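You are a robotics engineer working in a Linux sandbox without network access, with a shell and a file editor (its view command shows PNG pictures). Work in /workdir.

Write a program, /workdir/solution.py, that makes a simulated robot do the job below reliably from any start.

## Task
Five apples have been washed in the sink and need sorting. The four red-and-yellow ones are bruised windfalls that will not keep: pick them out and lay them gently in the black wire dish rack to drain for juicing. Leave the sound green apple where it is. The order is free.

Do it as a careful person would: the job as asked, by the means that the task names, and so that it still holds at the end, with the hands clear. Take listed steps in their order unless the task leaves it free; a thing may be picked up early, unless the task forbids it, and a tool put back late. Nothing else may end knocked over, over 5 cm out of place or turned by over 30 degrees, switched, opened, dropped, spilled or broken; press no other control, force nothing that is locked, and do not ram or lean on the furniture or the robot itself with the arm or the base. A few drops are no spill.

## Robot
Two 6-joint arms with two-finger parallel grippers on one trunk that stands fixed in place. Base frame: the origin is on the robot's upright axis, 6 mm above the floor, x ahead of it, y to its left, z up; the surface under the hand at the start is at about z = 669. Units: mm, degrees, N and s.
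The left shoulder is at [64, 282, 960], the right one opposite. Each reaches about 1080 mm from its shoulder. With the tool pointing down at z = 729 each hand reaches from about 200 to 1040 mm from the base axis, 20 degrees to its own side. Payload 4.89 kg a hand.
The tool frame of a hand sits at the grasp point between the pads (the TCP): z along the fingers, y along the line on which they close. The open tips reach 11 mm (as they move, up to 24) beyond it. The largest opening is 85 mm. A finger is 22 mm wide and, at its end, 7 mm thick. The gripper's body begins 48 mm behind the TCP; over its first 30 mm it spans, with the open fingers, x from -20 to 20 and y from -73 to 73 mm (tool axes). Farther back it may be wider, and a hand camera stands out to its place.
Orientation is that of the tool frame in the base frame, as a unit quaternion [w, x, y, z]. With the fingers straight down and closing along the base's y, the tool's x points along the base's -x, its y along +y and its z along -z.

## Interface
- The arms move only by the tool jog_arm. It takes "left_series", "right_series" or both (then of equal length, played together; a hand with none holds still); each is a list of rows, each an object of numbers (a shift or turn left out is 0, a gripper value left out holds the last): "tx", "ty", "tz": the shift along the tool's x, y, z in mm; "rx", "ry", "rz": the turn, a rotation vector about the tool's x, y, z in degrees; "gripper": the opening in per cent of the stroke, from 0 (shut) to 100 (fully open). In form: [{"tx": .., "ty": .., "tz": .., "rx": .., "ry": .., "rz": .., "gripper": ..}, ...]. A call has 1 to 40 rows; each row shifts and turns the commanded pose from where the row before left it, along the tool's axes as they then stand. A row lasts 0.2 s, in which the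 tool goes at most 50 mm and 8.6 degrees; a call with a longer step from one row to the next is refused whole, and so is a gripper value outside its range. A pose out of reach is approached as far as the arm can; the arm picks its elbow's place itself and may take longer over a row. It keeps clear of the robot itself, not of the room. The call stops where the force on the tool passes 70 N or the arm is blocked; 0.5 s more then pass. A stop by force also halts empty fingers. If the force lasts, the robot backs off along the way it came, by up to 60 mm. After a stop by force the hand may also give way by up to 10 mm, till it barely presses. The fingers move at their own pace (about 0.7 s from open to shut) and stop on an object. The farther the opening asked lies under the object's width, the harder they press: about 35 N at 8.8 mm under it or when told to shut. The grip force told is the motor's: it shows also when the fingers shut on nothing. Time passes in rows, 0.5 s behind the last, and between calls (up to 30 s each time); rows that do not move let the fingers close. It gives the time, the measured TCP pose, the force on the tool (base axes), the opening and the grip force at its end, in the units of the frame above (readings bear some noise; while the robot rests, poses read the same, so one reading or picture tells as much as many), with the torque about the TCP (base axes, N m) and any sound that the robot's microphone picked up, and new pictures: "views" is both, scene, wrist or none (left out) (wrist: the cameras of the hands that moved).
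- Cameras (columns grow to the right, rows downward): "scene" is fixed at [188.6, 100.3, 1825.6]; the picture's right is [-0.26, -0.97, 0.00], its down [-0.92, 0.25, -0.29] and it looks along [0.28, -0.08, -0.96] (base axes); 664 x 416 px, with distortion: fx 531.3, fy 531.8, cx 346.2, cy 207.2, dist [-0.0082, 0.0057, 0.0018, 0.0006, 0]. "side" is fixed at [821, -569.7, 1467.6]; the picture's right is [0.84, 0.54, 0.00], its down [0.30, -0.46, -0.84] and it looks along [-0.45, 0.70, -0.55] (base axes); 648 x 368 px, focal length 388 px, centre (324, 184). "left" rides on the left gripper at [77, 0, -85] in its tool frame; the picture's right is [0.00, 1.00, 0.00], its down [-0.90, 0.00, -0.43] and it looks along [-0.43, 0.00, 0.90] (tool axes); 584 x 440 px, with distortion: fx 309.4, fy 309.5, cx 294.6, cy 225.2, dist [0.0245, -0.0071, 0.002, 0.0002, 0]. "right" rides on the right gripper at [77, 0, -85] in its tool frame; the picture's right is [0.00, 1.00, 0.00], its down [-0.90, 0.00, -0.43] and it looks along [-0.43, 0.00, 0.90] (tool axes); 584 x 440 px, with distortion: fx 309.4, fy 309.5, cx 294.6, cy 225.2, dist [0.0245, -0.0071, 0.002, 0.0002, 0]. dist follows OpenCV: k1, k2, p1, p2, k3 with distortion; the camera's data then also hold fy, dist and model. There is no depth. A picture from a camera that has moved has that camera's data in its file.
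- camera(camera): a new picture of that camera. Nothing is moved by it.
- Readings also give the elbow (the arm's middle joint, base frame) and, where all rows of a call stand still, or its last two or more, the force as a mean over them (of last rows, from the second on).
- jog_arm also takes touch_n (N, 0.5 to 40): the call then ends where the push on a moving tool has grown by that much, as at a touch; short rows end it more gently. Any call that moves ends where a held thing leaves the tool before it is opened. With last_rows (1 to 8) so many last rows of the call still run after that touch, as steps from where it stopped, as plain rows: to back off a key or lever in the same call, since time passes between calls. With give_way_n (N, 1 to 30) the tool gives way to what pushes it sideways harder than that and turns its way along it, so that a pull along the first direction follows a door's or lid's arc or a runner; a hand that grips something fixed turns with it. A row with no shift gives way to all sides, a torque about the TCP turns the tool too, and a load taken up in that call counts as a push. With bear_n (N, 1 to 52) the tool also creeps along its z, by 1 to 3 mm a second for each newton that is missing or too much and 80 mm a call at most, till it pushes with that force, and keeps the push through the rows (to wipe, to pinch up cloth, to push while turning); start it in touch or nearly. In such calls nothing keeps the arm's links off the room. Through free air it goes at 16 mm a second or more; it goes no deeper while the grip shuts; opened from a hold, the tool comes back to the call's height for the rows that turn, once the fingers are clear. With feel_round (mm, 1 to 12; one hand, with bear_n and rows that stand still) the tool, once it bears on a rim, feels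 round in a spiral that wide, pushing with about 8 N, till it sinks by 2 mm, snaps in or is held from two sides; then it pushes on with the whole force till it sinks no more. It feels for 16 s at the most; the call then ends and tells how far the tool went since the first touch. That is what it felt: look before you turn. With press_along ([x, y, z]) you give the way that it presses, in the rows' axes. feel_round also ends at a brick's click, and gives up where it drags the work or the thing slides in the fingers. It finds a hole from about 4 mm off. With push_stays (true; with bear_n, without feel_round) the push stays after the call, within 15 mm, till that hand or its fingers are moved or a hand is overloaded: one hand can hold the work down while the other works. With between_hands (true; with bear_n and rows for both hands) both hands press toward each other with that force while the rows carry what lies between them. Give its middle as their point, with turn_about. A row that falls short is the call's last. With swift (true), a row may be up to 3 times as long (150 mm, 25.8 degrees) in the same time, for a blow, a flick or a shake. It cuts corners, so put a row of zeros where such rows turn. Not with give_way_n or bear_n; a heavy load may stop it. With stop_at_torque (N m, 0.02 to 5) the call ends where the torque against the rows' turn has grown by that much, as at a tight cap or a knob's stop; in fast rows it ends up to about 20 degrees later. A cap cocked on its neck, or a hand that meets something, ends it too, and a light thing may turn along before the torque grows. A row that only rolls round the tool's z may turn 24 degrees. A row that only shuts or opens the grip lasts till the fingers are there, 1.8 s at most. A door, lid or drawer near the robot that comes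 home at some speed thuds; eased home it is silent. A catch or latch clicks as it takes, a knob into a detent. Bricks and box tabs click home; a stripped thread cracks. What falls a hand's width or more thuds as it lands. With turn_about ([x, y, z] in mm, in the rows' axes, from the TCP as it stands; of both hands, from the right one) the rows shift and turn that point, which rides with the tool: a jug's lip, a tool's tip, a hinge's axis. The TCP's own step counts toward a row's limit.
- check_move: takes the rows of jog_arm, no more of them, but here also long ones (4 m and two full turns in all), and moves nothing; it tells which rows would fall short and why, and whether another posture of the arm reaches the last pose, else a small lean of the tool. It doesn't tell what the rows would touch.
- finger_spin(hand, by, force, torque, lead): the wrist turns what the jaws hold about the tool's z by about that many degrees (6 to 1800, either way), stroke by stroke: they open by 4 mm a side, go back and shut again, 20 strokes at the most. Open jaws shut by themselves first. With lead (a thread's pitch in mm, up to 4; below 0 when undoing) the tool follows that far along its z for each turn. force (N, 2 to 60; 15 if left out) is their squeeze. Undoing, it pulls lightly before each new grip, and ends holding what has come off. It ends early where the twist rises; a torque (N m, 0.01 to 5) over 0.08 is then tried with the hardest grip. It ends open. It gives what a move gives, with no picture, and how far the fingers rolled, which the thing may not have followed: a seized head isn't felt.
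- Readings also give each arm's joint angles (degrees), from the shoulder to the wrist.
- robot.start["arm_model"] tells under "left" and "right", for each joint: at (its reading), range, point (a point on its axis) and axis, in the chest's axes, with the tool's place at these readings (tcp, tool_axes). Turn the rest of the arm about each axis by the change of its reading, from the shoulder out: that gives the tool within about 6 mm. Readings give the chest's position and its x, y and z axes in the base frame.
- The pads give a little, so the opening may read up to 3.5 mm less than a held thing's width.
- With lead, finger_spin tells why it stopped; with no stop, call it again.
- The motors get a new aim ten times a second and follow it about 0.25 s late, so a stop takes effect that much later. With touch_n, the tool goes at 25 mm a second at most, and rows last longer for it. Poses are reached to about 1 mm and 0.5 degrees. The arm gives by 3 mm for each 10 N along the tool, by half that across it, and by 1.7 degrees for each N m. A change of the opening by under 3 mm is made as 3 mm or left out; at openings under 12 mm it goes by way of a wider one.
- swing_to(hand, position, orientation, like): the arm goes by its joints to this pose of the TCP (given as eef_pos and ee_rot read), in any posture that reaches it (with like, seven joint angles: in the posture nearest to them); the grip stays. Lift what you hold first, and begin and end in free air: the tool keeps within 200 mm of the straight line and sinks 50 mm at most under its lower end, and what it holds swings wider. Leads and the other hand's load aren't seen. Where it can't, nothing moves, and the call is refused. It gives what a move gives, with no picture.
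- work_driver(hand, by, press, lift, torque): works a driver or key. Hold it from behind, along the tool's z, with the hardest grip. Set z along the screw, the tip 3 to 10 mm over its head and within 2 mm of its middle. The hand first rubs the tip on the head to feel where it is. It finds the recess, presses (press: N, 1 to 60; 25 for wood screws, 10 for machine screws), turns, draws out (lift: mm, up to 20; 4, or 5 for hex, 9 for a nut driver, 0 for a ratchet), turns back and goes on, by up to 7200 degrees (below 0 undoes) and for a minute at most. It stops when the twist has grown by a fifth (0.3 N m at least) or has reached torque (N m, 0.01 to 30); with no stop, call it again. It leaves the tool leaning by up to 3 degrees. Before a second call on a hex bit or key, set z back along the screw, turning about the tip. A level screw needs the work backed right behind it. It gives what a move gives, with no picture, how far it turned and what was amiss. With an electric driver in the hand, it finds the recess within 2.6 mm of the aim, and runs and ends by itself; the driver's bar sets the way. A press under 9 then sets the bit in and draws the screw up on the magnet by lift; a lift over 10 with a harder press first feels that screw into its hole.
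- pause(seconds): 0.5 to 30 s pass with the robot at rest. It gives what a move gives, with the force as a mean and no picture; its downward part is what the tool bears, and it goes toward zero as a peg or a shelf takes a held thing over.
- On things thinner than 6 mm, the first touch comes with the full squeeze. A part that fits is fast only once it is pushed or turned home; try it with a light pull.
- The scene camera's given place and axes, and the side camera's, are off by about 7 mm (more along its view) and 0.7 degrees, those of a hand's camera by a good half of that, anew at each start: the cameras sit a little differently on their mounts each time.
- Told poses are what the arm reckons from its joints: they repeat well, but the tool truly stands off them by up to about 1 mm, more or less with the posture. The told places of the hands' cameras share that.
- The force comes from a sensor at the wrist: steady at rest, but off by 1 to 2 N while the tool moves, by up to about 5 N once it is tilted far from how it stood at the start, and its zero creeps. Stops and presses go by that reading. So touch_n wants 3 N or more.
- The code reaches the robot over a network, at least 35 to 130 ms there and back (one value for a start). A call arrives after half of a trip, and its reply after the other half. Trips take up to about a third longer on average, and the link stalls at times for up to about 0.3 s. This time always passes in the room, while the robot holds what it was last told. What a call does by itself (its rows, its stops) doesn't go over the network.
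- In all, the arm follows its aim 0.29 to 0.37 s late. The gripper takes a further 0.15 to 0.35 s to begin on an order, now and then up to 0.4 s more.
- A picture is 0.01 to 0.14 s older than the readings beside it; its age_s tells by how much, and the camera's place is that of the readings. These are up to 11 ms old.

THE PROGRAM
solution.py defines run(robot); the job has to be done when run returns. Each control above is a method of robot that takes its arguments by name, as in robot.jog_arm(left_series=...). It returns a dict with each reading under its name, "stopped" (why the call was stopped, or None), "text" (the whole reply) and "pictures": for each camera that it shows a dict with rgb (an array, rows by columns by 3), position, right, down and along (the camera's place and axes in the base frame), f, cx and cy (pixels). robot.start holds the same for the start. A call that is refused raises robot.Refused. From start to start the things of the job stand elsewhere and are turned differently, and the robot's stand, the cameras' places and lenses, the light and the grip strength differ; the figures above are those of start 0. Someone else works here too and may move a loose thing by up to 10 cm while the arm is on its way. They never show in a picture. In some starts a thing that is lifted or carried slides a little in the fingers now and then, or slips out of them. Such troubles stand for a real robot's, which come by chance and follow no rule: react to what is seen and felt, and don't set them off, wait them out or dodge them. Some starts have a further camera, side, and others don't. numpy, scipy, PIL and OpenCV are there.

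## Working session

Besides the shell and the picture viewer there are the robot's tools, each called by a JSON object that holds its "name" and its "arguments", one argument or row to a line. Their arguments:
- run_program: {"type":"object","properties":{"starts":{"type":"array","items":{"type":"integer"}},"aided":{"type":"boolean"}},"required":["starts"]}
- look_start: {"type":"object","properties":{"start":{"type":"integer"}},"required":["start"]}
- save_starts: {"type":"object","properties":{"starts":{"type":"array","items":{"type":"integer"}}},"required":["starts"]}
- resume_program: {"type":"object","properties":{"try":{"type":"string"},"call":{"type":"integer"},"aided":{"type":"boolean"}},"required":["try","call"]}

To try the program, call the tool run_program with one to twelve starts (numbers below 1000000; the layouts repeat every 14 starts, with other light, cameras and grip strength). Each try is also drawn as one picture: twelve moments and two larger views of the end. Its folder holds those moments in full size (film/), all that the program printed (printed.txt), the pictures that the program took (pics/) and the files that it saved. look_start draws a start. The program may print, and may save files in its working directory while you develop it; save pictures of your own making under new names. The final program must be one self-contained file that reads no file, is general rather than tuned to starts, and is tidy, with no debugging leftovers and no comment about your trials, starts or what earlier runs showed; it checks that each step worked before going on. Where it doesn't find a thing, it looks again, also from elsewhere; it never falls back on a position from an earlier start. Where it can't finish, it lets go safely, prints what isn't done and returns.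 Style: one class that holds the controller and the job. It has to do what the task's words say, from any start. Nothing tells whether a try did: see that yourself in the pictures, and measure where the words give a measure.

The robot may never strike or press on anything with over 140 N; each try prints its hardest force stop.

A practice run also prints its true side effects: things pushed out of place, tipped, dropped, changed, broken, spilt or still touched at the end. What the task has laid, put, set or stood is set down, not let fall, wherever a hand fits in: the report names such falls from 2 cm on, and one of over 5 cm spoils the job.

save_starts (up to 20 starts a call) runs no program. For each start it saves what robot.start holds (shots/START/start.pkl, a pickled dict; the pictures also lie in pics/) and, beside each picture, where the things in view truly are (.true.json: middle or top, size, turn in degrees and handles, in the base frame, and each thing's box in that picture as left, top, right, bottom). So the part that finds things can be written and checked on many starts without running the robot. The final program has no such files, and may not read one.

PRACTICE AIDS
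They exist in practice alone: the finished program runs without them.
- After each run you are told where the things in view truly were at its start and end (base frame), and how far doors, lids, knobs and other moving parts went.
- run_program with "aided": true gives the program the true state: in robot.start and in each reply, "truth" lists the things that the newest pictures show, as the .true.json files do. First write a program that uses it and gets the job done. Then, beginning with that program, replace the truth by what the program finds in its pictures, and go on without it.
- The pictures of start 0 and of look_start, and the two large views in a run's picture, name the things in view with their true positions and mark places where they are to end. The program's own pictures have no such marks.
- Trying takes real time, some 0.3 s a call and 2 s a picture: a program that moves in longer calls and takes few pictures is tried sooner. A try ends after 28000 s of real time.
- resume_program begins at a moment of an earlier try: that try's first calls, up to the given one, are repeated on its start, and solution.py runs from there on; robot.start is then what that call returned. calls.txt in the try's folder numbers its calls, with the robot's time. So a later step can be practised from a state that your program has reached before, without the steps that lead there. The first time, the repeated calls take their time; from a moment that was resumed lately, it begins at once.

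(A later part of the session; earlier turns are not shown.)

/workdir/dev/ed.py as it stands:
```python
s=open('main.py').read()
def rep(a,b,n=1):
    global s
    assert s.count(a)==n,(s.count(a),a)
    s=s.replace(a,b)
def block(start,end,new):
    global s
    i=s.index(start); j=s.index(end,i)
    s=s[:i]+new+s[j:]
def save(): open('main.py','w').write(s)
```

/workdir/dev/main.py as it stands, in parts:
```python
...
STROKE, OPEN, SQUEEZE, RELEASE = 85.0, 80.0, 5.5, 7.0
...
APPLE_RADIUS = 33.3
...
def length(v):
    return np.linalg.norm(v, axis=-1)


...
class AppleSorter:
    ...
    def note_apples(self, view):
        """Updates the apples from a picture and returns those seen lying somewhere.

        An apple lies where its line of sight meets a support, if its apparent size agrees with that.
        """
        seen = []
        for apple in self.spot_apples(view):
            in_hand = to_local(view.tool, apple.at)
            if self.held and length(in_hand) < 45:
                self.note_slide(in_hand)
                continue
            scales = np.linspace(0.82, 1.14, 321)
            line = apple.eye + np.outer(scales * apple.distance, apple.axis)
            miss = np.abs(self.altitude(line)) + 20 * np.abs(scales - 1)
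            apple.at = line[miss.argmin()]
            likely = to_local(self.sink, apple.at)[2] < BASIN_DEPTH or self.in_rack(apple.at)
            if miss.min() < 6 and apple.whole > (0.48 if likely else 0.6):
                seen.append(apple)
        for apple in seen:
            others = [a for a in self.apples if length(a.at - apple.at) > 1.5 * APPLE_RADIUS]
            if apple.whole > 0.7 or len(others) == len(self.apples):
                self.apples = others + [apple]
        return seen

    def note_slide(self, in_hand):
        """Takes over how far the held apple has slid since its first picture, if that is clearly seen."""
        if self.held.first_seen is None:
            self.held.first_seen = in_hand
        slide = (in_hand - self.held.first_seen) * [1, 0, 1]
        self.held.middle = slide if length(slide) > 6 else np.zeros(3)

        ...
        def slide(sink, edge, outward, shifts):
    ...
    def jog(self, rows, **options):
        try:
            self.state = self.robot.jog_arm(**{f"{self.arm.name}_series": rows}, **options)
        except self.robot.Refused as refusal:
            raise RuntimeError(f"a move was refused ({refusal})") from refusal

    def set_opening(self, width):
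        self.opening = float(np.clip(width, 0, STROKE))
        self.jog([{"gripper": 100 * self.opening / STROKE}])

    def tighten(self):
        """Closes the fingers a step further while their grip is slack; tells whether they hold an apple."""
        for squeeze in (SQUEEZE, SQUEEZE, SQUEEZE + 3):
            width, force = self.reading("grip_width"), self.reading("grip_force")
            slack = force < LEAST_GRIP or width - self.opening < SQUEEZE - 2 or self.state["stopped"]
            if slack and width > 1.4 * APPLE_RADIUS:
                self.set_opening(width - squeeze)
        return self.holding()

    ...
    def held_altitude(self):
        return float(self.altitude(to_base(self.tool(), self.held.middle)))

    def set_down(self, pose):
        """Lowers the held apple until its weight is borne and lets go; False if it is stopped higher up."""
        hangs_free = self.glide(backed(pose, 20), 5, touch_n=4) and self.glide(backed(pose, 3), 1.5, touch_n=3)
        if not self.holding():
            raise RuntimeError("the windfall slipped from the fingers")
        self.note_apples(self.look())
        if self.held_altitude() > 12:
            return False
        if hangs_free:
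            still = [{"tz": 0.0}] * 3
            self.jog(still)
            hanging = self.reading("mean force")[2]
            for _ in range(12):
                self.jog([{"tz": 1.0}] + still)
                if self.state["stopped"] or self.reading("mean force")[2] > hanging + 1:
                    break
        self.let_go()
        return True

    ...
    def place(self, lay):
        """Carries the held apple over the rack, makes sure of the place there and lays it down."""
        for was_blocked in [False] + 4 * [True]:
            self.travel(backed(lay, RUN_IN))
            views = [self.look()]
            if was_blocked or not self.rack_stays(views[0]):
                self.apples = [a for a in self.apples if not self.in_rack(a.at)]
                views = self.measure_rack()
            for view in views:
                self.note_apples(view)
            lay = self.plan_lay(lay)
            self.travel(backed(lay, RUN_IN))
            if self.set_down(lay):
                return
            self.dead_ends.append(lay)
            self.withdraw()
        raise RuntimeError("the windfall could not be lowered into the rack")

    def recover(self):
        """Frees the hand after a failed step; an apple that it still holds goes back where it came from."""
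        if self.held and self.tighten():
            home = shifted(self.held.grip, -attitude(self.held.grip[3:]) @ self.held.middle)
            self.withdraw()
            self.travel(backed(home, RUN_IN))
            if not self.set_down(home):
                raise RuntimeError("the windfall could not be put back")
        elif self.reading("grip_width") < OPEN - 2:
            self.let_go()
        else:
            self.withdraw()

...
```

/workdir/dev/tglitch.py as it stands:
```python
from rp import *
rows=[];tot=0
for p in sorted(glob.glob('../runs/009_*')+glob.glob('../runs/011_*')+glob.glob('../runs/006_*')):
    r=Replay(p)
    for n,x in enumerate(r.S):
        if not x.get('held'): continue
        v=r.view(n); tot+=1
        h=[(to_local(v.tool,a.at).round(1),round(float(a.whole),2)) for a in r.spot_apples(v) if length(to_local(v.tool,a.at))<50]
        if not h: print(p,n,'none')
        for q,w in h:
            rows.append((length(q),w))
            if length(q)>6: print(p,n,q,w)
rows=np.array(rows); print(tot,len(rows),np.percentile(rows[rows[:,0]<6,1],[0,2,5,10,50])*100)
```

```bash
cd /workdir/dev && sed -i "s#for p in sorted(.*#import os\nfor p in sorted(os.path.dirname(f) for f in glob.glob('../runs/0*/shots.pkl') if '/009' in f or '/011' in f or '/010' in f):#" tglitch.py && OMP_NUM_THREADS=1 python3 tglitch.py
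```

```text
../runs/009_start100 28 [-2.2  1.   6.9] 0.85
../runs/009_start100 29 [-2.4  0.3  7.3] 0.67
../runs/009_start100 39 [1.5 0.5 8. ] 0.93
../runs/009_start102 25 [ 1.7 -0.1 22.7] 0.9
../runs/009_start102 26 [ 1.4  0.2 21. ] 0.8
../runs/009_start103 22 [-15.9   4.6  44.2] 0.47
../runs/009_start105 20 [-2.7  0.3  6. ] 0.9
../runs/009_start105 28 [ 3.3 -0.6 -7.1] 0.72
../runs/009_start105 29 [ 3.9 -0.2 -7.4] 0.72
../runs/010_start0 28 [-2.7 -1.2  5.6] 0.8
../runs/010_start0 48 none
../runs/010_start0 50 none
../runs/010_start1 16 [-1.5  0.9  6.5] 0.9
../runs/010_start1 21 [-3.2  4.1  5.2] 0.72
../runs/010_start1 22 [-2.6  2.2  7.1] 0.65
../runs/010_start1 25 [-3.   2.2  8.7] 0.85
../runs/010_start1 36 [-2.5  1.6  7.1] 0.92
../runs/010_start1 37 [-2.4  1.9  6.7] 0.92
../runs/010_start1 38 [-2.3  1.3  6.9] 0.88
../runs/010_start13 48 [-3.1 -0.   5.7] 0.93
../runs/010_start5 31 [-3.   0.8  6.8] 0.75
../runs/011_start106 22 [-1.6  0.9  6.1] 0.83
../runs/011_start106 29 [0.7 1.5 8.7] 0.83
../runs/011_start106 35 [-1.6  0.7  6.6] 0.87
../runs/011_start107 13 [ 3.6 -0.6 -8.2] 0.8
../runs/011_start107 35 [  5.4  -0.4 -10.4] 0.77
../runs/011_start111 11 [-4.3 -0.   5.6] 0.8
../runs/011_start111 12 [-4.8  0.1  5.8] 0.83
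../runs/011_start112 12 [24.5 39.4 -3.1] 0.43
../runs/011_start112 29 none
../runs/011_start114 19 [-2.3 -0.1  5.7] 0.97
../runs/011_start114 29 [-2.2 -0.9  5.7] 0.82
../runs/011_start116 28 [-2.7  0.1  6.1] 0.82
../runs/011_start117 22 [-4.3  3.1 16.6] 0.5
311 309 [52.  65.  68.  72.7 87. ]
```

```bash
cd /workdir/dev && cp main.py main_v11.py && python3 - <<'E'
from ed import *
rep("""            if self.held and length(in_hand) < 45:
                self.note_slide(in_hand)
                continue
""","""            if self.held and length(in_hand) < 45:
                if apple.whole > 0.6:
                    self.note_slide(in_hand)
                continue
""")
rep("""                self.set_opening(width - squeeze)
""","""                self.set_opening(min(width, 2 * APPLE_RADIUS + 2) - squeeze)
""")
rep("for squeeze in (SQUEEZE, SQUEEZE, SQUEEZE + 3):","for squeeze in (SQUEEZE, SQUEEZE, SQUEEZE, SQUEEZE + 3):")
save()
E
python3 -c "import main" && cat main.py log.py > ../solution.py
```

```text
(no output)
```

{"name": "run_program", "arguments": {
  "starts": [120,121,122,123,124,125,126,127,128,129,130,131]
}}

```text
start 120: the program ran to its end; ended at 360 s after 163 calls; force stops 0; side effects: none; picture: runs/012_start120/film.png
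truly, at the start (base frame, mm): windfall apple middle [454.0, -9.0, 695.0], turned -176.0 degrees; dish rack top [387.0, 195.0, 852.0], turned -168.0 degrees; windfall apple middle [464.0, -169.0, 695.0], turned -176.0 degrees; windfall apple middle [571.0, 7.0, 696.0], turned -165.0 degrees; windfall apple middle [703.0, -113.0, 696.0], turned -42.0 degrees; cutlery pot middle [502.0, 159.0, 903.0], turned -160.0 degrees; swivel spout middle [776.0, -311.0, 1081.0], turned to 0.0 degrees (shut -50.0, open 30.0); dish rack middle [445.0, 208.0, 881.0], turned -168.0 degrees; sponge pot middle [782.0, 288.0, 880.0], turned -176.0 degrees
truly, at the end (base frame, mm): windfall apple middle [419.0, 142.0, 883.0], turned 24.0 degrees; dish rack top [387.0, 195.0, 852.0], turned -168.0 degrees; windfall apple middle [348.0, 125.0, 883.0], turned -86.0 degrees; windfall apple middle [426.0, 271.0, 884.0], turned 176.0 degrees; windfall apple middle [344.0, 253.0, 884.0], turned 78.0 degrees
truly, parts that move: swivel spout turns from -50 (shut) to 30 (open) degrees: 0 at the start, 0 to 0 on the way, 0 at the end; tap lever turns from 0 (shut) to 50 (open) degrees: -0 at the start, -0 to -0 on the way, -0 at the end
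Done: the four windfalls lie in the dish rack.
END 359.8 l9 l4 r12 r5  [113  61] [41 59] [ 89 -66] [  6 -65]

start 121: the program ran to its end; ended at 364 s after 163 calls; force stops 0; side effects: none; picture: runs/012_start121/film.png
truly, at the start (base frame, mm): windfall apple middle [453.0, 61.0, 705.0], turned 12.0 degrees; dish rack top [438.0, 263.0, 862.0], turned -174.0 degrees; windfall apple middle [450.0, -103.0, 705.0], turned -174.0 degrees; windfall apple middle [611.0, 64.0, 705.0], turned 15.0 degrees; windfall apple middle [661.0, -53.0, 705.0], turned 130.0 degrees; swivel spout middle [751.0, -235.0, 1090.0], turned to 0.0 degrees (shut -50.0, open 30.0); cutlery pot middle [549.0, 214.0, 913.0], turned -166.0 degrees; dish rack middle [498.0, 269.0, 891.0], turned -174.0 degrees; sponge pot middle [735.0, 364.0, 890.0], turned -174.0 degrees; tap lever middle [816.0, -264.0, 885.0], turned to -0.0 degrees (shut 0.0, open 50.0)
truly, at the end (base frame, mm): windfall apple middle [402.0, 324.0, 893.0], turned 32.0 degrees; dish rack top [438.0, 263.0, 862.0], turned -174.0 degrees; windfall apple middle [390.0, 198.0, 893.0], turned -128.0 degrees; windfall apple middle [485.0, 331.0, 893.0], turned -23.0 degrees; windfall apple middle [462.0, 210.0, 893.0], turned 148.0 degrees
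truly, parts that move: swivel spout turns from -50 (shut) to 30 (open) degrees: 0 at the start, 0 to 0 on the way, 0 at the end; tap lever turns from 0 (shut) to 50 (open) degrees: -0 at the start, -0 to -0 on the way, -0 at the end
Done: the four windfalls lie in the dish rack.
END 363.5 r9 r8 r3 r4  [114  60] [41 56] [  6 -63] [ 89 -64]

start 122: the program ran to its end; ended at 375 s after 165 calls; force stops 0; side effects: none; picture: runs/012_start122/film.png
truly, at the start (base frame, mm): windfall apple middle [469.0, -80.0, 703.0], turned 110.0 degrees; dish rack top [429.0, 194.0, 860.0], turned -178.0 degrees; windfall apple middle [471.0, -184.0, 703.0], turned 175.0 degrees; windfall apple middle [588.0, -27.0, 704.0], turned 101.0 degrees; windfall apple middle [709.0, -100.0, 703.0], turned -179.0 degrees; cutlery pot middle [536.0, 137.0, 911.0], turned -170.0 degrees; swivel spout middle [746.0, -373.0, 1088.0], turned to 0.0 degrees (shut -50.0, open 30.0); dish rack middle [489.0, 196.0, 889.0], turned -178.0 degrees; tap lever middle [805.0, -414.0, 883.0], turned to -0.0 degrees (shut 0.0, open 50.0); sponge pot middle [846.0, 218.0, 888.0], turned 175.0 degrees
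truly, at the end (base frame, mm): windfall apple middle [365.0, 279.0, 879.0], turned 54.0 degrees; dish rack top [427.0, 196.0, 857.0], turned -178.0 degrees; windfall apple middle [364.0, 161.0, 890.0], turned -132.0 degrees; windfall apple middle [429.0, 164.0, 895.0], turned -12.0 degrees; windfall apple middle [477.0, 268.0, 885.0], turned -121.0 degrees
truly, parts that move: swivel spout turns from -50 (shut) to 30 (open) degrees: 0 at the start, 0 to 0 on the way, 0 at the end; tap lever turns from 0 (shut) to 50 (open) degrees: -0 at the start, -0 to -0 on the way, -0 at the end
SLIDE 160.1 66.8 9.0
NOSTAY 30
Done: the four windfalls lie in the dish rack.
END 375.2 l8 r10 r3 r4  [  7 -68] [57 33] [119 -82] [122  34]

start 123: the program ran to its end; ended at 380 s after 177 calls; force stops 0; side effects: none; picture: runs/012_start123/film.png
truly, at the start (base frame, mm): windfall apple middle [404.0, 0.0, 702.0], turned -175.0 degrees; dish rack top [401.0, 257.0, 859.0], turned -177.0 degrees; windfall apple middle [419.0, -159.0, 702.0], turned -175.0 degrees; windfall apple middle [593.0, -38.0, 702.0], turned -53.0 degrees; windfall apple middle [639.0, -135.0, 702.0], turned -172.0 degrees; cutlery pot middle [509.0, 204.0, 910.0], turned -169.0 degrees; swivel spout middle [737.0, -292.0, 1087.0], turned to 0.0 degrees (shut -50.0, open 30.0); dish rack middle [461.0, 261.0, 888.0], turned -177.0 degrees; sponge pot middle [724.0, 307.0, 887.0], turned -175.0 degrees; tap lever middle [802.0, -321.0, 882.0], turned to -0.0 degrees (shut 0.0, open 50.0)
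truly, at the end (base frame, mm): windfall apple middle [366.0, 320.0, 890.0], turned 105.0 degrees; windfall apple middle [422.0, 203.0, 890.0], turned -83.0 degrees; windfall apple middle [352.0, 196.0, 890.0], turned 60.0 degrees; windfall apple middle [451.0, 325.0, 890.0], turned -55.0 degrees
truly, parts that move: swivel spout turns from -50 (shut) to 30 (open) degrees: 0 at the start, 0 to 0 on the way, 0 at the end; tap lever turns from 0 (shut) to 50 (open) degrees: -0 at the start, -0 to -0 on the way, -0 at the end; gas bottle valve turns from 0 (shut) to 180 (open) degrees: 0 at the start, 0 to 0 on the way, 0 at the end
SLIDE 234.0 67.2 2.7
Done: the four windfalls lie in the dish rack.
END 380.3 l7 l11 l3 r10  [112  58] [41 56] [ 91 -65] [  6 -65]

start 124: the program ran to its end; ended at 370 s after 157 calls; force stops 0; side effects: none; picture: runs/012_start124/film.png
truly, at the start (base frame, mm): windfall apple middle [387.0, 30.0, 711.0], turned 121.0 degrees; dish rack top [398.0, 266.0, 868.0], turned -173.0 degrees; windfall apple middle [425.0, -62.0, 711.0], turned 117.0 degrees; windfall apple middle [615.0, 65.0, 711.0], turned -110.0 degrees; windfall apple middle [618.0, -28.0, 711.0], turned 101.0 degrees; cutlery pot middle [509.0, 219.0, 919.0], turned -165.0 degrees; dish rack middle [458.0, 274.0, 897.0], turned -173.0 degrees; swivel spout middle [719.0, -227.0, 1096.0], turned to 0.0 degrees (shut -50.0, open 30.0); sponge pot middle [693.0, 372.0, 896.0], turned -173.0 degrees
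truly, at the end (base frame, mm): windfall apple middle [361.0, 328.0, 899.0], turned 90.0 degrees; dish rack top [398.0, 266.0, 868.0], turned -173.0 degrees; windfall apple middle [353.0, 200.0, 899.0], turned -153.0 degrees; windfall apple middle [445.0, 336.0, 899.0], turned -60.0 degrees; windfall apple middle [423.0, 211.0, 899.0], turned -48.0 degrees
truly, parts that move: swivel spout turns from -50 (shut) to 30 (open) degrees: 0 at the start, 0 to 0 on the way, 0 at the end; tap lever turns from 0 (shut) to 50 (open) degrees: -0 at the start, -0 to -0 on the way, -0 at the end
Done: the four windfalls lie in the dish rack.
END 369.9 l8 l11 r4 r5  [112  61] [42 58] [  5 -64] [ 89 -65]

start 125: the program ran to its end; ended at 378 s after 169 calls; force stops 0; side effects: none; picture: runs/012_start125/film.png
truly, at the start (base frame, mm): windfall apple middle [402.0, 96.0, 713.0], turned -173.0 degrees; dish rack top [307.0, 270.0, 865.0], turned -85.0 degrees; windfall apple middle [421.0, -62.0, 713.0], turned -173.0 degrees; windfall apple middle [498.0, 113.0, 714.0], turned -163.0 degrees; windfall apple middle [637.0, 22.0, 713.0], turned -112.0 degrees; cutlery pot middle [360.0, 383.0, 908.0], turned -76.0 degrees; dish rack middle [302.0, 331.0, 889.0], turned -85.0 degrees; sponge pot middle [700.0, 410.0, 898.0], turned -173.0 degrees; swivel spout middle [728.0, -189.0, 1098.0], turned to 0.0 degrees (shut -50.0, open 30.0)
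truly, at the end (base frame, mm): windfall apple middle [231.0, 318.0, 886.0], turned -163.0 degrees; dish rack top [305.0, 269.0, 862.0], turned -86.0 degrees; windfall apple middle [342.0, 215.0, 897.0], turned -48.0 degrees; windfall apple middle [221.0, 238.0, 889.0], turned -61.0 degrees; windfall apple middle [332.0, 298.0, 900.0], turned -83.0 degrees
truly, parts that move: swivel spout turns from -50 (shut) to 30 (open) degrees: 0 at the start, 0 to 0 on the way, 0 at the end; tap lever turns from 0 (shut) to 50 (open) degrees: -0 at the start, -0 to -0 on the way, -0 at the end
NOSTAY 30
Done: the four windfalls lie in the dish rack.
END 378.2 l6 l9 r5 r6  [  4 -68] [31 31] [ 85 -85] [116  34]

start 126: the program ran to its end; ended at 350 s after 155 calls; force stops 0; side effects: none; picture: runs/012_start126/film.png
truly, at the start (base frame, mm): windfall apple middle [441.0, 89.0, 704.0], turned -175.0 degrees; dish rack top [565.0, 343.0, 861.0], turned 13.0 degrees; windfall apple middle [456.0, -71.0, 704.0], turned -175.0 degrees; windfall apple middle [639.0, 102.0, 705.0], turned 3.0 degrees; windfall apple middle [695.0, 1.0, 705.0], turned -148.0 degrees; swivel spout middle [774.0, -205.0, 1090.0], turned to 0.0 degrees (shut -50.0, open 30.0); cutlery pot middle [449.0, 377.0, 912.0], turned 21.0 degrees; dish rack middle [507.0, 329.0, 890.0], turned 13.0 degrees; sponge pot middle [765.0, 394.0, 889.0], turned -175.0 degrees
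truly, at the end (base frame, mm): windfall apple middle [608.0, 291.0, 892.0], turned 145.0 degrees; dish rack top [565.0, 343.0, 861.0], turned 13.0 degrees; windfall apple middle [533.0, 396.0, 892.0], turned 115.0 degrees; windfall apple middle [529.0, 270.0, 893.0], turned -48.0 degrees; windfall apple middle [604.0, 414.0, 893.0], turned -139.0 degrees
truly, parts that move: swivel spout turns from -50 (shut) to 30 (open) degrees: 0 at the start, 0 to 0 on the way, 0 at the end; tap lever turns from 0 (shut) to 50 (open) degrees: -0 at the start, -0 to -0 on the way, -0 at the end; gas bottle valve turns from 0 (shut) to 180 (open) degrees: 0 at the start, 0 to 0 on the way, 0 at the end
Done: the four windfalls lie in the dish rack.
END 349.5 l7 l13 r8 r5  [ 10 -62] [ 90 -61] [115  62] [40 61]

start 127: the program ran to its end; ended at 360 s after 153 calls; force stops 0; side effects: none; picture: runs/012_start127/film.png
truly, at the start (base frame, mm): windfall apple middle [438.0, -41.0, 702.0], turned -15.0 degrees; dish rack top [491.0, 248.0, 859.0], turned -10.0 degrees; windfall apple middle [461.0, -126.0, 701.0], turned -177.0 degrees; windfall apple middle [665.0, 10.0, 702.0], turned -16.0 degrees; windfall apple middle [666.0, -108.0, 702.0], turned 174.0 degrees; dish rack middle [432.0, 259.0, 887.0], turned -10.0 degrees; cutlery pot middle [399.0, 326.0, 909.0], turned -2.0 degrees; swivel spout middle [762.0, -271.0, 1087.0], turned to 0.0 degrees (shut -50.0, open 30.0); sponge pot middle [772.0, 328.0, 886.0], turned -177.0 degrees
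truly, at the end (base frame, mm): windfall apple middle [554.0, 300.0, 890.0], turned 148.0 degrees; dish rack top [491.0, 248.0, 859.0], turned -10.0 degrees; windfall apple middle [483.0, 307.0, 889.0], turned 76.0 degrees; windfall apple middle [427.0, 195.0, 890.0], turned -47.0 degrees; windfall apple middle [506.0, 183.0, 890.0], turned -56.0 degrees
truly, parts that move: swivel spout turns from -50 (shut) to 30 (open) degrees: 0 at the start, 0 to 0 on the way, 0 at the end; tap lever turns from 0 (shut) to 50 (open) degrees: -0 at the start, -0 to -0 on the way, -0 at the end
Done: the four windfalls lie in the dish rack.
END 360.3 l5 r9 r10 r5  [  8 -64] [42 58] [113  63] [ 87 -60]

start 128: the simulator could not run this start; take another

start 129: the program ran to its end; ended at 375 s after 161 calls; force stops 0; side effects: none; picture: runs/012_start129/film.png
truly, at the start (base frame, mm): windfall apple middle [481.0, -3.0, 700.0], turned 163.0 degrees; dish rack top [589.0, 267.0, 857.0], turned 88.0 degrees; windfall apple middle [427.0, -163.0, 700.0], turned 175.0 degrees; windfall apple middle [618.0, -34.0, 700.0], turned -5.0 degrees; windfall apple middle [603.0, -117.0, 700.0], turned -92.0 degrees; swivel spout middle [708.0, -349.0, 1085.0], turned to 0.0 degrees (shut -50.0, open 30.0); cutlery pot middle [526.0, 164.0, 907.0], turned 96.0 degrees; dish rack middle [587.0, 207.0, 885.0], turned 88.0 degrees; tap lever middle [767.0, -389.0, 879.0], turned to -0.0 degrees (shut 0.0, open 50.0)
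truly, at the end (base frame, mm): windfall apple middle [654.0, 294.0, 888.0], turned 79.0 degrees; dish rack top [589.0, 267.0, 857.0], turned 88.0 degrees; windfall apple middle [653.0, 212.0, 888.0], turned 49.0 degrees; windfall apple middle [527.0, 319.0, 888.0], turned -40.0 degrees; windfall apple middle [531.0, 250.0, 888.0], turned 58.0 degrees
truly, parts that move: swivel spout turns from -50 (shut) to 30 (open) degrees: 0 at the start, 0 to 0 on the way, 0 at the end; tap lever turns from 0 (shut) to 50 (open) degrees: -0 at the start, -0 to -0 on the way, -0 at the end; gas bottle valve turns from 0 (shut) to 180 (open) degrees: 0 at the start, 0 to 0 on the way, 0 at the end
SLIDE 242.2 67.1 5.2
Done: the four windfalls lie in the dish rack.
END 374.9 l12 r12 r5 r7  [ 89 -65] [  7 -66] [41 56] [112  62]

start 130: the program ran to its end; ended at 359 s after 165 calls; force stops 0; side effects: none; picture: runs/012_start130/film.png
truly, at the start (base frame, mm): windfall apple middle [400.0, -29.0, 704.0], turned -99.0 degrees; dish rack top [472.0, 144.0, 852.0], turned -29.0 degrees; windfall apple middle [400.0, -192.0, 703.0], turned 175.0 degrees; windfall apple middle [610.0, -99.0, 704.0], turned 112.0 degrees; windfall apple middle [550.0, -205.0, 703.0], turned 175.0 degrees; swivel spout middle [678.0, -378.0, 1088.0], turned to 0.0 degrees (shut -50.0, open 30.0); cutlery pot middle [405.0, 235.0, 907.0], turned -22.0 degrees; dish rack middle [419.0, 171.0, 881.0], turned -29.0 degrees; tap lever middle [737.0, -418.0, 883.0], turned to -0.0 degrees (shut 0.0, open 50.0)
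truly, at the end (base frame, mm): windfall apple middle [474.0, 178.0, 890.0], turned -110.0 degrees; dish rack top [472.0, 144.0, 852.0], turned -29.0 degrees; windfall apple middle [463.0, 66.0, 877.0], turned -15.0 degrees; windfall apple middle [390.0, 110.0, 878.0], turned 111.0 degrees; windfall apple middle [536.0, 144.0, 890.0], turned 9.0 degrees
truly, parts that move: swivel spout turns from -50 (shut) to 30 (open) degrees: 0 at the start, 0 to 0 on the way, 0 at the end; tap lever turns from 0 (shut) to 50 (open) degrees: -0 at the start, -0 to -0 on the way, -0 at the end
Done: the four windfalls lie in the dish rack.
END 358.8 l9 r14 r4 r5  [  5 -67] [46 32] [116  32] [ 91 -69]

start 131: the program ran to its end; ended at 353 s after 150 calls; force stops 0; side effects: none; picture: runs/012_start131/film.png
truly, at the start (base frame, mm): windfall apple middle [480.0, -73.0, 713.0], turned -11.0 degrees; dish rack top [494.0, 199.0, 870.0], turned -176.0 degrees; windfall apple middle [560.0, -162.0, 713.0], turned -176.0 degrees; windfall apple middle [697.0, 9.0, 714.0], turned -176.0 degrees; windfall apple middle [727.0, -124.0, 714.0], turned -158.0 degrees; swivel spout middle [794.0, -307.0, 1099.0], turned to 0.0 degrees (shut -50.0, open 30.0); dish rack middle [553.0, 203.0, 899.0], turned -176.0 degrees; cutlery pot middle [603.0, 147.0, 921.0], turned -168.0 degrees; sponge pot middle [792.0, 292.0, 898.0], turned -176.0 degrees
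truly, at the end (base frame, mm): windfall apple middle [460.0, 261.0, 901.0], turned -59.0 degrees; dish rack top [494.0, 199.0, 870.0], turned -176.0 degrees; windfall apple middle [545.0, 270.0, 901.0], turned -19.0 degrees; windfall apple middle [516.0, 143.0, 902.0], turned 99.0 degrees; windfall apple middle [445.0, 133.0, 901.0], turned 152.0 degrees
truly, parts that move: swivel spout turns from -50 (shut) to 30 (open) degrees: 0 at the start, 0 to 0 on the way, 0 at the end; tap lever turns from 0 (shut) to 50 (open) degrees: -0 at the start, -0 to -0 on the way, -0 at the end
SLIDE 165.9 67.3 2.9
Done: the four windfalls lie in the dish rack.
END 353.2 r10 r9 r3 r5  [113  62] [42 57] [ 89 -65] [  3 -69]
```

```bash
cd /workdir/dev && cat tmargin.py | head -30; OMP_NUM_THREADS=1 python3 tmargin.py 012 2>&1 | cut -c1-220 | head -40
```

```text
import re,glob,json,sys
from main import *
np.set_printoptions(precision=1,suppress=True,linewidth=200)
T={8:[[454,-9],[464,-169],[571,7],[703,-113]]}
for f in glob.glob('../shots/*/pics/*.true.json'):
    d=json.load(open(f)); d=d if isinstance(d,list) else next(v for v in d.values() if isinstance(v,list))
    T.setdefault(int(f.split('/')[2])%14,[]).extend(t['centre'][:2] for t in d if 'windfall' in t['name'] and 'centre' in t)
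for f in sorted(sum((glob.glob(f'../runs/{p}_*/log.txt') for p in sys.argv[1:]),[])):
    n=int(re.search(r'start(\d+)',f)[1]); L=open(f).read().split('\n'); out=[];lay=[]
    for i,l in enumerate(L):
        if "'gripper': 77.2" in l:
            j=i-1
            while ' go ' not in L[j]: j-=1
            p=np.array(re.search(r'\[(.*?)\]',L[j])[1].split(),float); at=np.array(eval(re.search(r'\[.*?\]',l)[0]))
            t=np.array(T[n%14]); e=t[length(t-at[:2]).argmin()]-at[:2]
            e=np.r_[e,0]@attitude(p[3:]); out.append(f'{L[j].split()[1]}({e[0]:+.0f},{e[1]:+.0f})')
        if ' go 1.5 ' in l:
            k=0;alt=''
            for m in L[i+1:i+20]:
                if 'alt' in m: alt=re.search(r'alt (\S+)',m)[1]
                if "'tz': 1.0" in m: k+=1
                if 'gripper' in m: break
            lay.append(f'{alt}/{k}')
    cal=[re.search(r'\] +([\d.]+) pot',l)[1] for l in L if 'RACK' in l]
    mo=[np.array(re.search(r'mount \[(.*?)\]',l)[1].split(),float) for l in L if 'RACK' in l]
    g=[float(l.split()[-1]) for l in L if ' go 30 ' in l or ' go 15 ' in l and 'SHORT' not in l]
    print(n,*out,'|',*lay,'|',*cal,'| m',round(max(length(m*MOUNT_STIFFNESS) for m in mo),1),'| grip',min(g),max(g))
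120 l(+0,-0) l(-2,+0) r(-2,+0) r(-2,-1) | 2.9/1 2.9/1 2.1/2 3.3/3 | 0.73 0.64 | m 0.7 | grip 14.5 18.9
121 r(+2,+1) r(-0,+1) r(-1,-0) r(+1,+1) | 3.4/3 3.2/3 3.3/5 3.0/3 | 0.76 0.79 | m 0.8 | grip 12.0 19.5
122 l(-1,+0) r(-1,+1) r(-1,-2) r(+0,-0) | 3.6/1 3.1/1 3.2/10 4.2/0 | 0.7 0.69 0.61 | m 1.3 | grip 16.6 17.9
123 l(+1,-0) l(+0,-2) l(+0,+0) r(+1,+1) | 3.1/3 2.8/3 9.5/3 2.8/4 | 0.62 0.63 | m 0.9 | grip 13.5 23.7
124 l(-1,-0) l(-1,+0) r(-1,+1) r(+0,+0) | 2.8/2 3.2/2 3.6/3 2.6/4 | 0.76 0.62 | m 1.1 | grip 14.0 16.2
125 l(-1,+1) l(+0,-0) r(-2,-0) r(-1,-1) | 3.1/1 3.5/1 3.2/10 7.3/0 | 0.59 0.5 0.44 | m 0.8 | grip 16.7 22.1
126 l(-2,+0) l(-2,+1) r(-4,-1) r(-2,-0) | 3.5/1 3.8/1 3.1/1 4.3/0 | 0.73 0.72 | m 0.7 | grip 18.5 19.3
127 l(-0,-0) r(-1,-2) r(-0,-0) r(-0,+0) | 8.0/0 5.5/0 3.0/3 3.4/2 | 0.7 0.66 | m 1.0 | grip 5.8 17.5
129 l(+0,-0) r(+2,+1) r(-0,-0) r(+1,+1) | 2.7/3 3.8/1 11.3/3 3.8/1 | 0.68 0.71 | m 0.7 | grip 12.6 19.5
130 l(-0,+1) r(-1,+2) r(-0,-0) r(+0,-0) | 3.1/2 3.1/2 2.7/2 3.0/1 | 0.7 0.63 | m 0.6 | grip 13.8 23.1
131 r(+0,-1) r(-2,-1) r(+1,-1) r(+1,+0) | 3.9/0 3.6/2 2.1/2 11.3/0 | 0.82 0.78 | m 1.1 | grip 13.4 19.1
```

View /workdir/runs/012_start122/film.png

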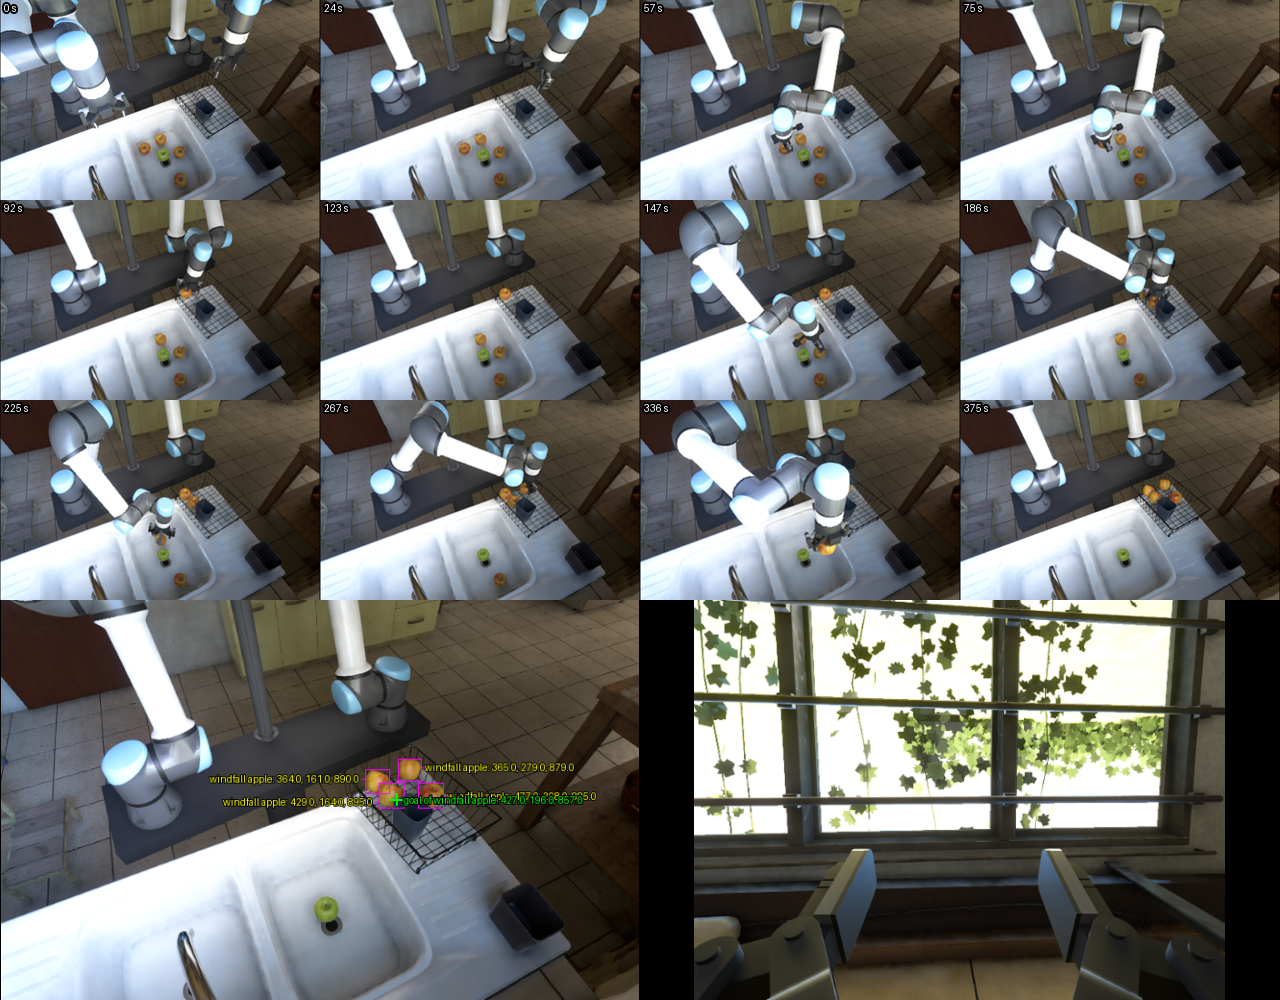

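```bash
cd /workdir/runs && grep -n -B8 -A22 " 5\.8 $" 012_start127/log.txt | cut -c1-190 | head -60; echo; tail -42 012_start131/log.txt | cut -c1-190 | head -34
```

```text
26-  65.5 l go 5 [ 665.4 -107.8  706.8   -5.     5.   -40. ] [ 0.7  0.1 -0.4] [-0.1, -0.4, -0.7] 80.4 0.0 
27-    jog {'gripper': 77.2} [666.1, -107.7, 706.5] [-0.3, -0.46, -0.7] 66.4 0.1 
28-    jog {'gripper': 71.6} [666.2, -107.7, 706.9] [-0.23, -0.21, -0.14] 65.6 13.4 
29-    jog {'gripper': 70.7} [666.2, -107.7, 706.9] [-0.09, -0.25, -0.42] 65.6 17.7 
30-   pic 10 
31-     held [0. 0. 0.] [-0.4  0.4  2.6] alt 0.1 
32-  73.0 l go 15 [ 682.  -106.3  840.8   -5.     5.   -40. ] [-0.4  0.9 -0.1] [0.4, -1.2, -1.8] 65.6 16.9 
33-  76.3 l go 30 [ 502.2   15.2 1022.9   -4.8    5.1  -39.8] [ 0.3  1.6 -0.6] [0.0, -0.4, -2.2] 65.6 17.2 
34:  81.3 l go 30 [ 498.8  192.4 1026.4   -5.     5.    80. ] [0.5 0.4 0.4] [0.5, 0.5, -2.3] 62.4 5.8 
35-   stays 11 True [431.7 257.9 857.4 -10.5   0.1]  0.41
36-   pic 11 
37-     held [ 3.  -0.  -6.8] [-0.4  0.4  2.6] alt 140.8 
38- LAY [ 90.  -61.6  28.4] [509. 181. 886.   0.   5.  80.] [6.5]
39-    jog {'gripper': 66.9} [499.4, 192.9, 1026.5] [0.32, 0.0, -2.03] 62.0 15.4 
40-  87.5 l go 30 [ 511.   192.5 1023.4    0.     5.    80. ] [-0.   0.1 -0.2] [0.7, 1.0, -1.4] 62.0 15.6 
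41-  88.9 l go 30 [ 511.   192.5 1020.5    0.     5.    80. ] [0.1 0.1 0.3] [0.3, -0.3, -1.1] 62.0 15.5 
42-  94.8 l go 5 [509.3 182.7 905.9   0.    5.   80. ] [0.3 0.  0.1] [0.3, 0.2, -1.3] 62.0 15.1 
43-  96.6 l go 1.5 [509.  181.2 889.    0.    5.   80. ] [ 0.3  0.9 12.1] [0.4, -0.3, 0.4] 62.0 15.8 !!SHORT stopped in row 6 (left hand): the force on the tool changed by as much
44-   pic 12 w[663.   8. 707.]/0.57/1.05
45-     held [0. 0. 0.] [-0.4  0.4  2.6] alt 8.0 
46-    jog {'gripper': 84.2} [509.3, 182.1, 901.1] [0.55, -0.47, 0.27] 71.2 0.0 
47-  101.5 l go 5 [509.9 185.9 945.9  -0.1   4.9  80. ] [-0.3 -0.2  0.1] [0.5, 0.3, -0.4] 71.2 0.0 
48-  103.7 l go 20 [ 511.   192.8 1027.6   -0.1    4.9   80. ] [0.  0.3 0. ] [1.1, 0.2, -0.2] 71.2 0.1 
49-  106.0 l go 45 [ 452.2  303.6 1135.6    0.    15.   100. ] [-0.3 -0.5  0.6] [1.2, 0.1, 0.1] 71.2 0.0 
50-   stays 13 True [431.6 257.9 856.8 -10.6   0.1]  0.65
51-   pic 13 w[506. 183. 892.]/1.00/1.01
52-  109.8 l go 45 [ 583.     7.2 1039.4    0.    15.    70. ] [ 0.6 -0.4 -0. ] [0.8, -0.1, -0.6] 71.2 0.0 
53-   pic 14 w[ 460. -127.  707.]/1.00/0.99 w[437. -42. 707.]/1.00/1.01 w[665.   9. 707.]/1.00/1.02 G[532. -44. 707.]/0.95/1.00
54-PLAN 3 right 9.1 [436.8 -42.4 706.7  10.    0.  150. ] [113.   60.   35.5] [ 10.   0. -40.]
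55-  122.2 l go 45 [ 470.  286. 1620.    0.  -70.    0.] [0.3 0.1 0.6] [2.0, 4.0, -1.6] 71.2 0.0 
56-  127.2 r go 45 [ 411.2  265.4 1138.9    0.     0.   -20. ] [-1.3  0.2 -0.1] [-0.2, 0.4, -0.4] 85.2 0.0 

  278.6 r go 45 [ 528.   -24.3 1036.1    5.    -5.1  109.9] [ 0.7 -0.  -0.1] [0.0, 0.1, -0.3] 72.7 0.0 
  281.3 r go 45 [ 478.4  226.5 1148.2    0.    15.   150. ] [-2.2  0.4 -0.1] [0.6, -0.1, 0.2] 72.7 0.1 
   stays 30 True [ 552.9  203.   869.2 -175.3    0.3]  0.67
   pic 30 w[515. 143. 905.]/1.00/1.01 w[444. 132. 905.]/1.00/1.00 w[459. 260. 905.]/1.00/1.03 w[ 561. -164.  717.]/1.00/0.99 G[628. -76. 717.]/0.67/1.00
  284.8 r go 45 [ 566.6  -34.5 1049.3    0.    15.   120. ] [ 0.2 -0.4 -0.6] [0.4, 0.8, 0.5] 72.7 0.0 
   pic 31 w[ 559. -163.  717.]/1.00/1.00 G[628. -77. 717.]/0.95/1.00
PLAN 1 right 5.1 [ 559.1 -163.   716.7    5.   -10.  -100. ] [  6.  -64.   35.5] [  5. -10.  50.]
    jog {'gripper': 94.1} [566.7, -34.8, 1048.8] [0.49, 0.81, 0.52] 80.6 0.0 
  296.4 r go 45 [ 551.6 -137.9 1035.2    5.   -10.  -100. ] [-0.1 -0.4  0.1] [0.9, 0.3, 0.0] 80.6 0.1 
  298.5 r go 45 [ 551.6 -137.9  849.1    5.   -10.  -100. ] [-0.4  1.2 -0.3] [0.5, -0.4, 0.5] 80.6 0.0 
   pic 32 w[ 559. -164.  717.]/1.00/1.01 G[628. -77. 717.]/0.72/1.03
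  300.0 r go 5 [ 551.7 -138.5  849.2    5.   -10.  -100. ] [ 0.7 -0.   0.2] [0.6, 0.7, 0.2] 80.6 0.0 
  304.5 r go 5 [ 556.1 -153.4  770.5    5.   -10.  -100. ] [1.  0.2 0.6] [0.1, 0.6, 0.7] 80.6 0.1 
   pic 33 w[ 560. -163.  717.]/1.00/1.00 G[629. -76. 717.]/0.57/1.04
  306.0 r go 5 [ 556.7 -153.   771.     5.   -10.  -100. ] [ 0.4 -0.2  0.2] [0.4, 0.6, 0.6] 80.6 0.0 
  309.6 r go 5 [ 559.8 -163.3  716.6    5.   -10.  -100. ] [-0.5  0.5  0.5] [0.2, 0.6, 0.3] 80.6 0.1 
    jog {'gripper': 77.2} [559.4, -162.8, 717.1] [0.24, 0.33, 0.48] 67.0 1.9 
    jog {'gripper': 72.4} [559.3, -162.7, 717.4] [0.11, 0.43, 1.09] 65.9 18.3 
   pic 34 
     held [0. 0. 0.] [-1.6  0.8  3.2] alt 0.8 
  315.5 r go 15 [ 552.3 -138.2  849.1    5.   -10.  -100. ] [-0.6 -0.7 -0.6] [0.4, 0.5, -1.3] 65.2 15.8 
  318.1 r go 30 [ 551.7 -138.9 1035.2    5.3   -9.8  260.1] [-0.5 -0.1  0.2] [0.1, 0.3, -1.6] 65.2 15.6 
  323.0 r go 30 [ 535.8  240.9 1037.     5.   -10.    50. ] [1.  0.4 0.2] [-0.5, -1.0, -1.1] 65.2 15.2 
   stays 35 True [ 553.5  202.9  868.9 -175.4    0.2]  0.35
   pic 35 w[459. 261. 904.]/1.00/1.03 w[517. 144. 905.]/0.55/1.01
     held [  5.   -0.  -10.3] [-1.6  0.8  3.2] alt 142.2 
 LAY [  2.9 -70.   26.3] [545.  272.5 894.9   5.  -10.   60. ] [3.4]
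  326.7 r go 30 [ 543.4  246.4 1034.9    5.   -10.    60. ] [ 0.3 -0.5 -0.4] [-0.8, -0.5, -1.3] 65.2 15.4 
  328.1 r go 30 [ 543.4  246.4 1027.3    5.   -10.    60. ] [ 0.2 -0.3  0.4] [-1.1, -0.6, -0.6] 65.2 15.4 
  334.0 r go 5 [544.8 268.7 914.5   5.  -10.   60. ] [ 0.   0.  -0.3] [-0.6, -0.5, -1.5] 65.2 15.0 
  336.2 r go 1.5 [545.  272.  897.8   5.  -10.   60. ] [-0.2 -1.9  7.8] [-0.3, -0.7, 0.7] 65.2 15.4 !!SHORT stopped in row 8 (right hand): the force on the tool changed by as muc
   pic 36 w[461. 259. 904.]/0.58/0.98
     held [  4.6  -0.  -10.9] [-1.6  0.8  3.2] alt 11.3 
    jog {'gripper': 84.9} [544.8, 270.1, 905.6] [-0.36, -0.47, 0.26] 72.4 0.1 
```

```bash
cd /workdir/dev && cp main.py main_v12.py && python3 - <<'E'
from ed import *
rep('''"""Takes over how far the held apple has slid since its first picture, if that is clearly seen."""''',
    '''"""Takes over how far the held apple has slid toward the fingertips, if that is clearly seen."""''')
rep("slide if length(slide) > 6 else","slide if slide[2] > 5 else")
rep('''    def set_down(self, pose):
        """Lowers the held apple until its weight is borne and lets go; False if it is stopped higher up."""''',
'''    def set_down(self, pose, leeway):
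        """Lowers the held apple until its weight is borne and lets go; False if it is stopped too high up."""''')
rep("if self.held_altitude() > 12:","if self.held_altitude() > leeway:")
rep("""            for _ in range(12):
                self.jog([{"tz": 1.0}] + still)""","""            for _ in range(18):
                self.jog([{"tz": 1.0}] + still)""")
rep("for was_blocked in [False] + 4 * [True]:","for retry in range(5):")
rep("if was_blocked or not","if retry or not")
rep("if self.set_down(lay):","if self.set_down(lay, leeway=13 + 3 * retry):")
rep("if not self.set_down(home):","if not self.set_down(home, leeway=20):")
save()
E
python3 -c "import main" && awk 'length>120' main.py; python3 -m pyflakes main.py 2>&1 | head; cp main.py ../solution.py; grep -nE "open\(|truth|pickle|import " ../solution.py
```

```text
python3.13: No module named pyflakes
8:from itertools import product
9:from types import SimpleNamespace
11:import cv2
12:import numpy as np
13:from scipy.ndimage import binary_fill_holes, map_coordinates
14:from scipy.optimize import least_squares, linear_sum_assignment
15:from scipy.spatial.transform import Rotation
```

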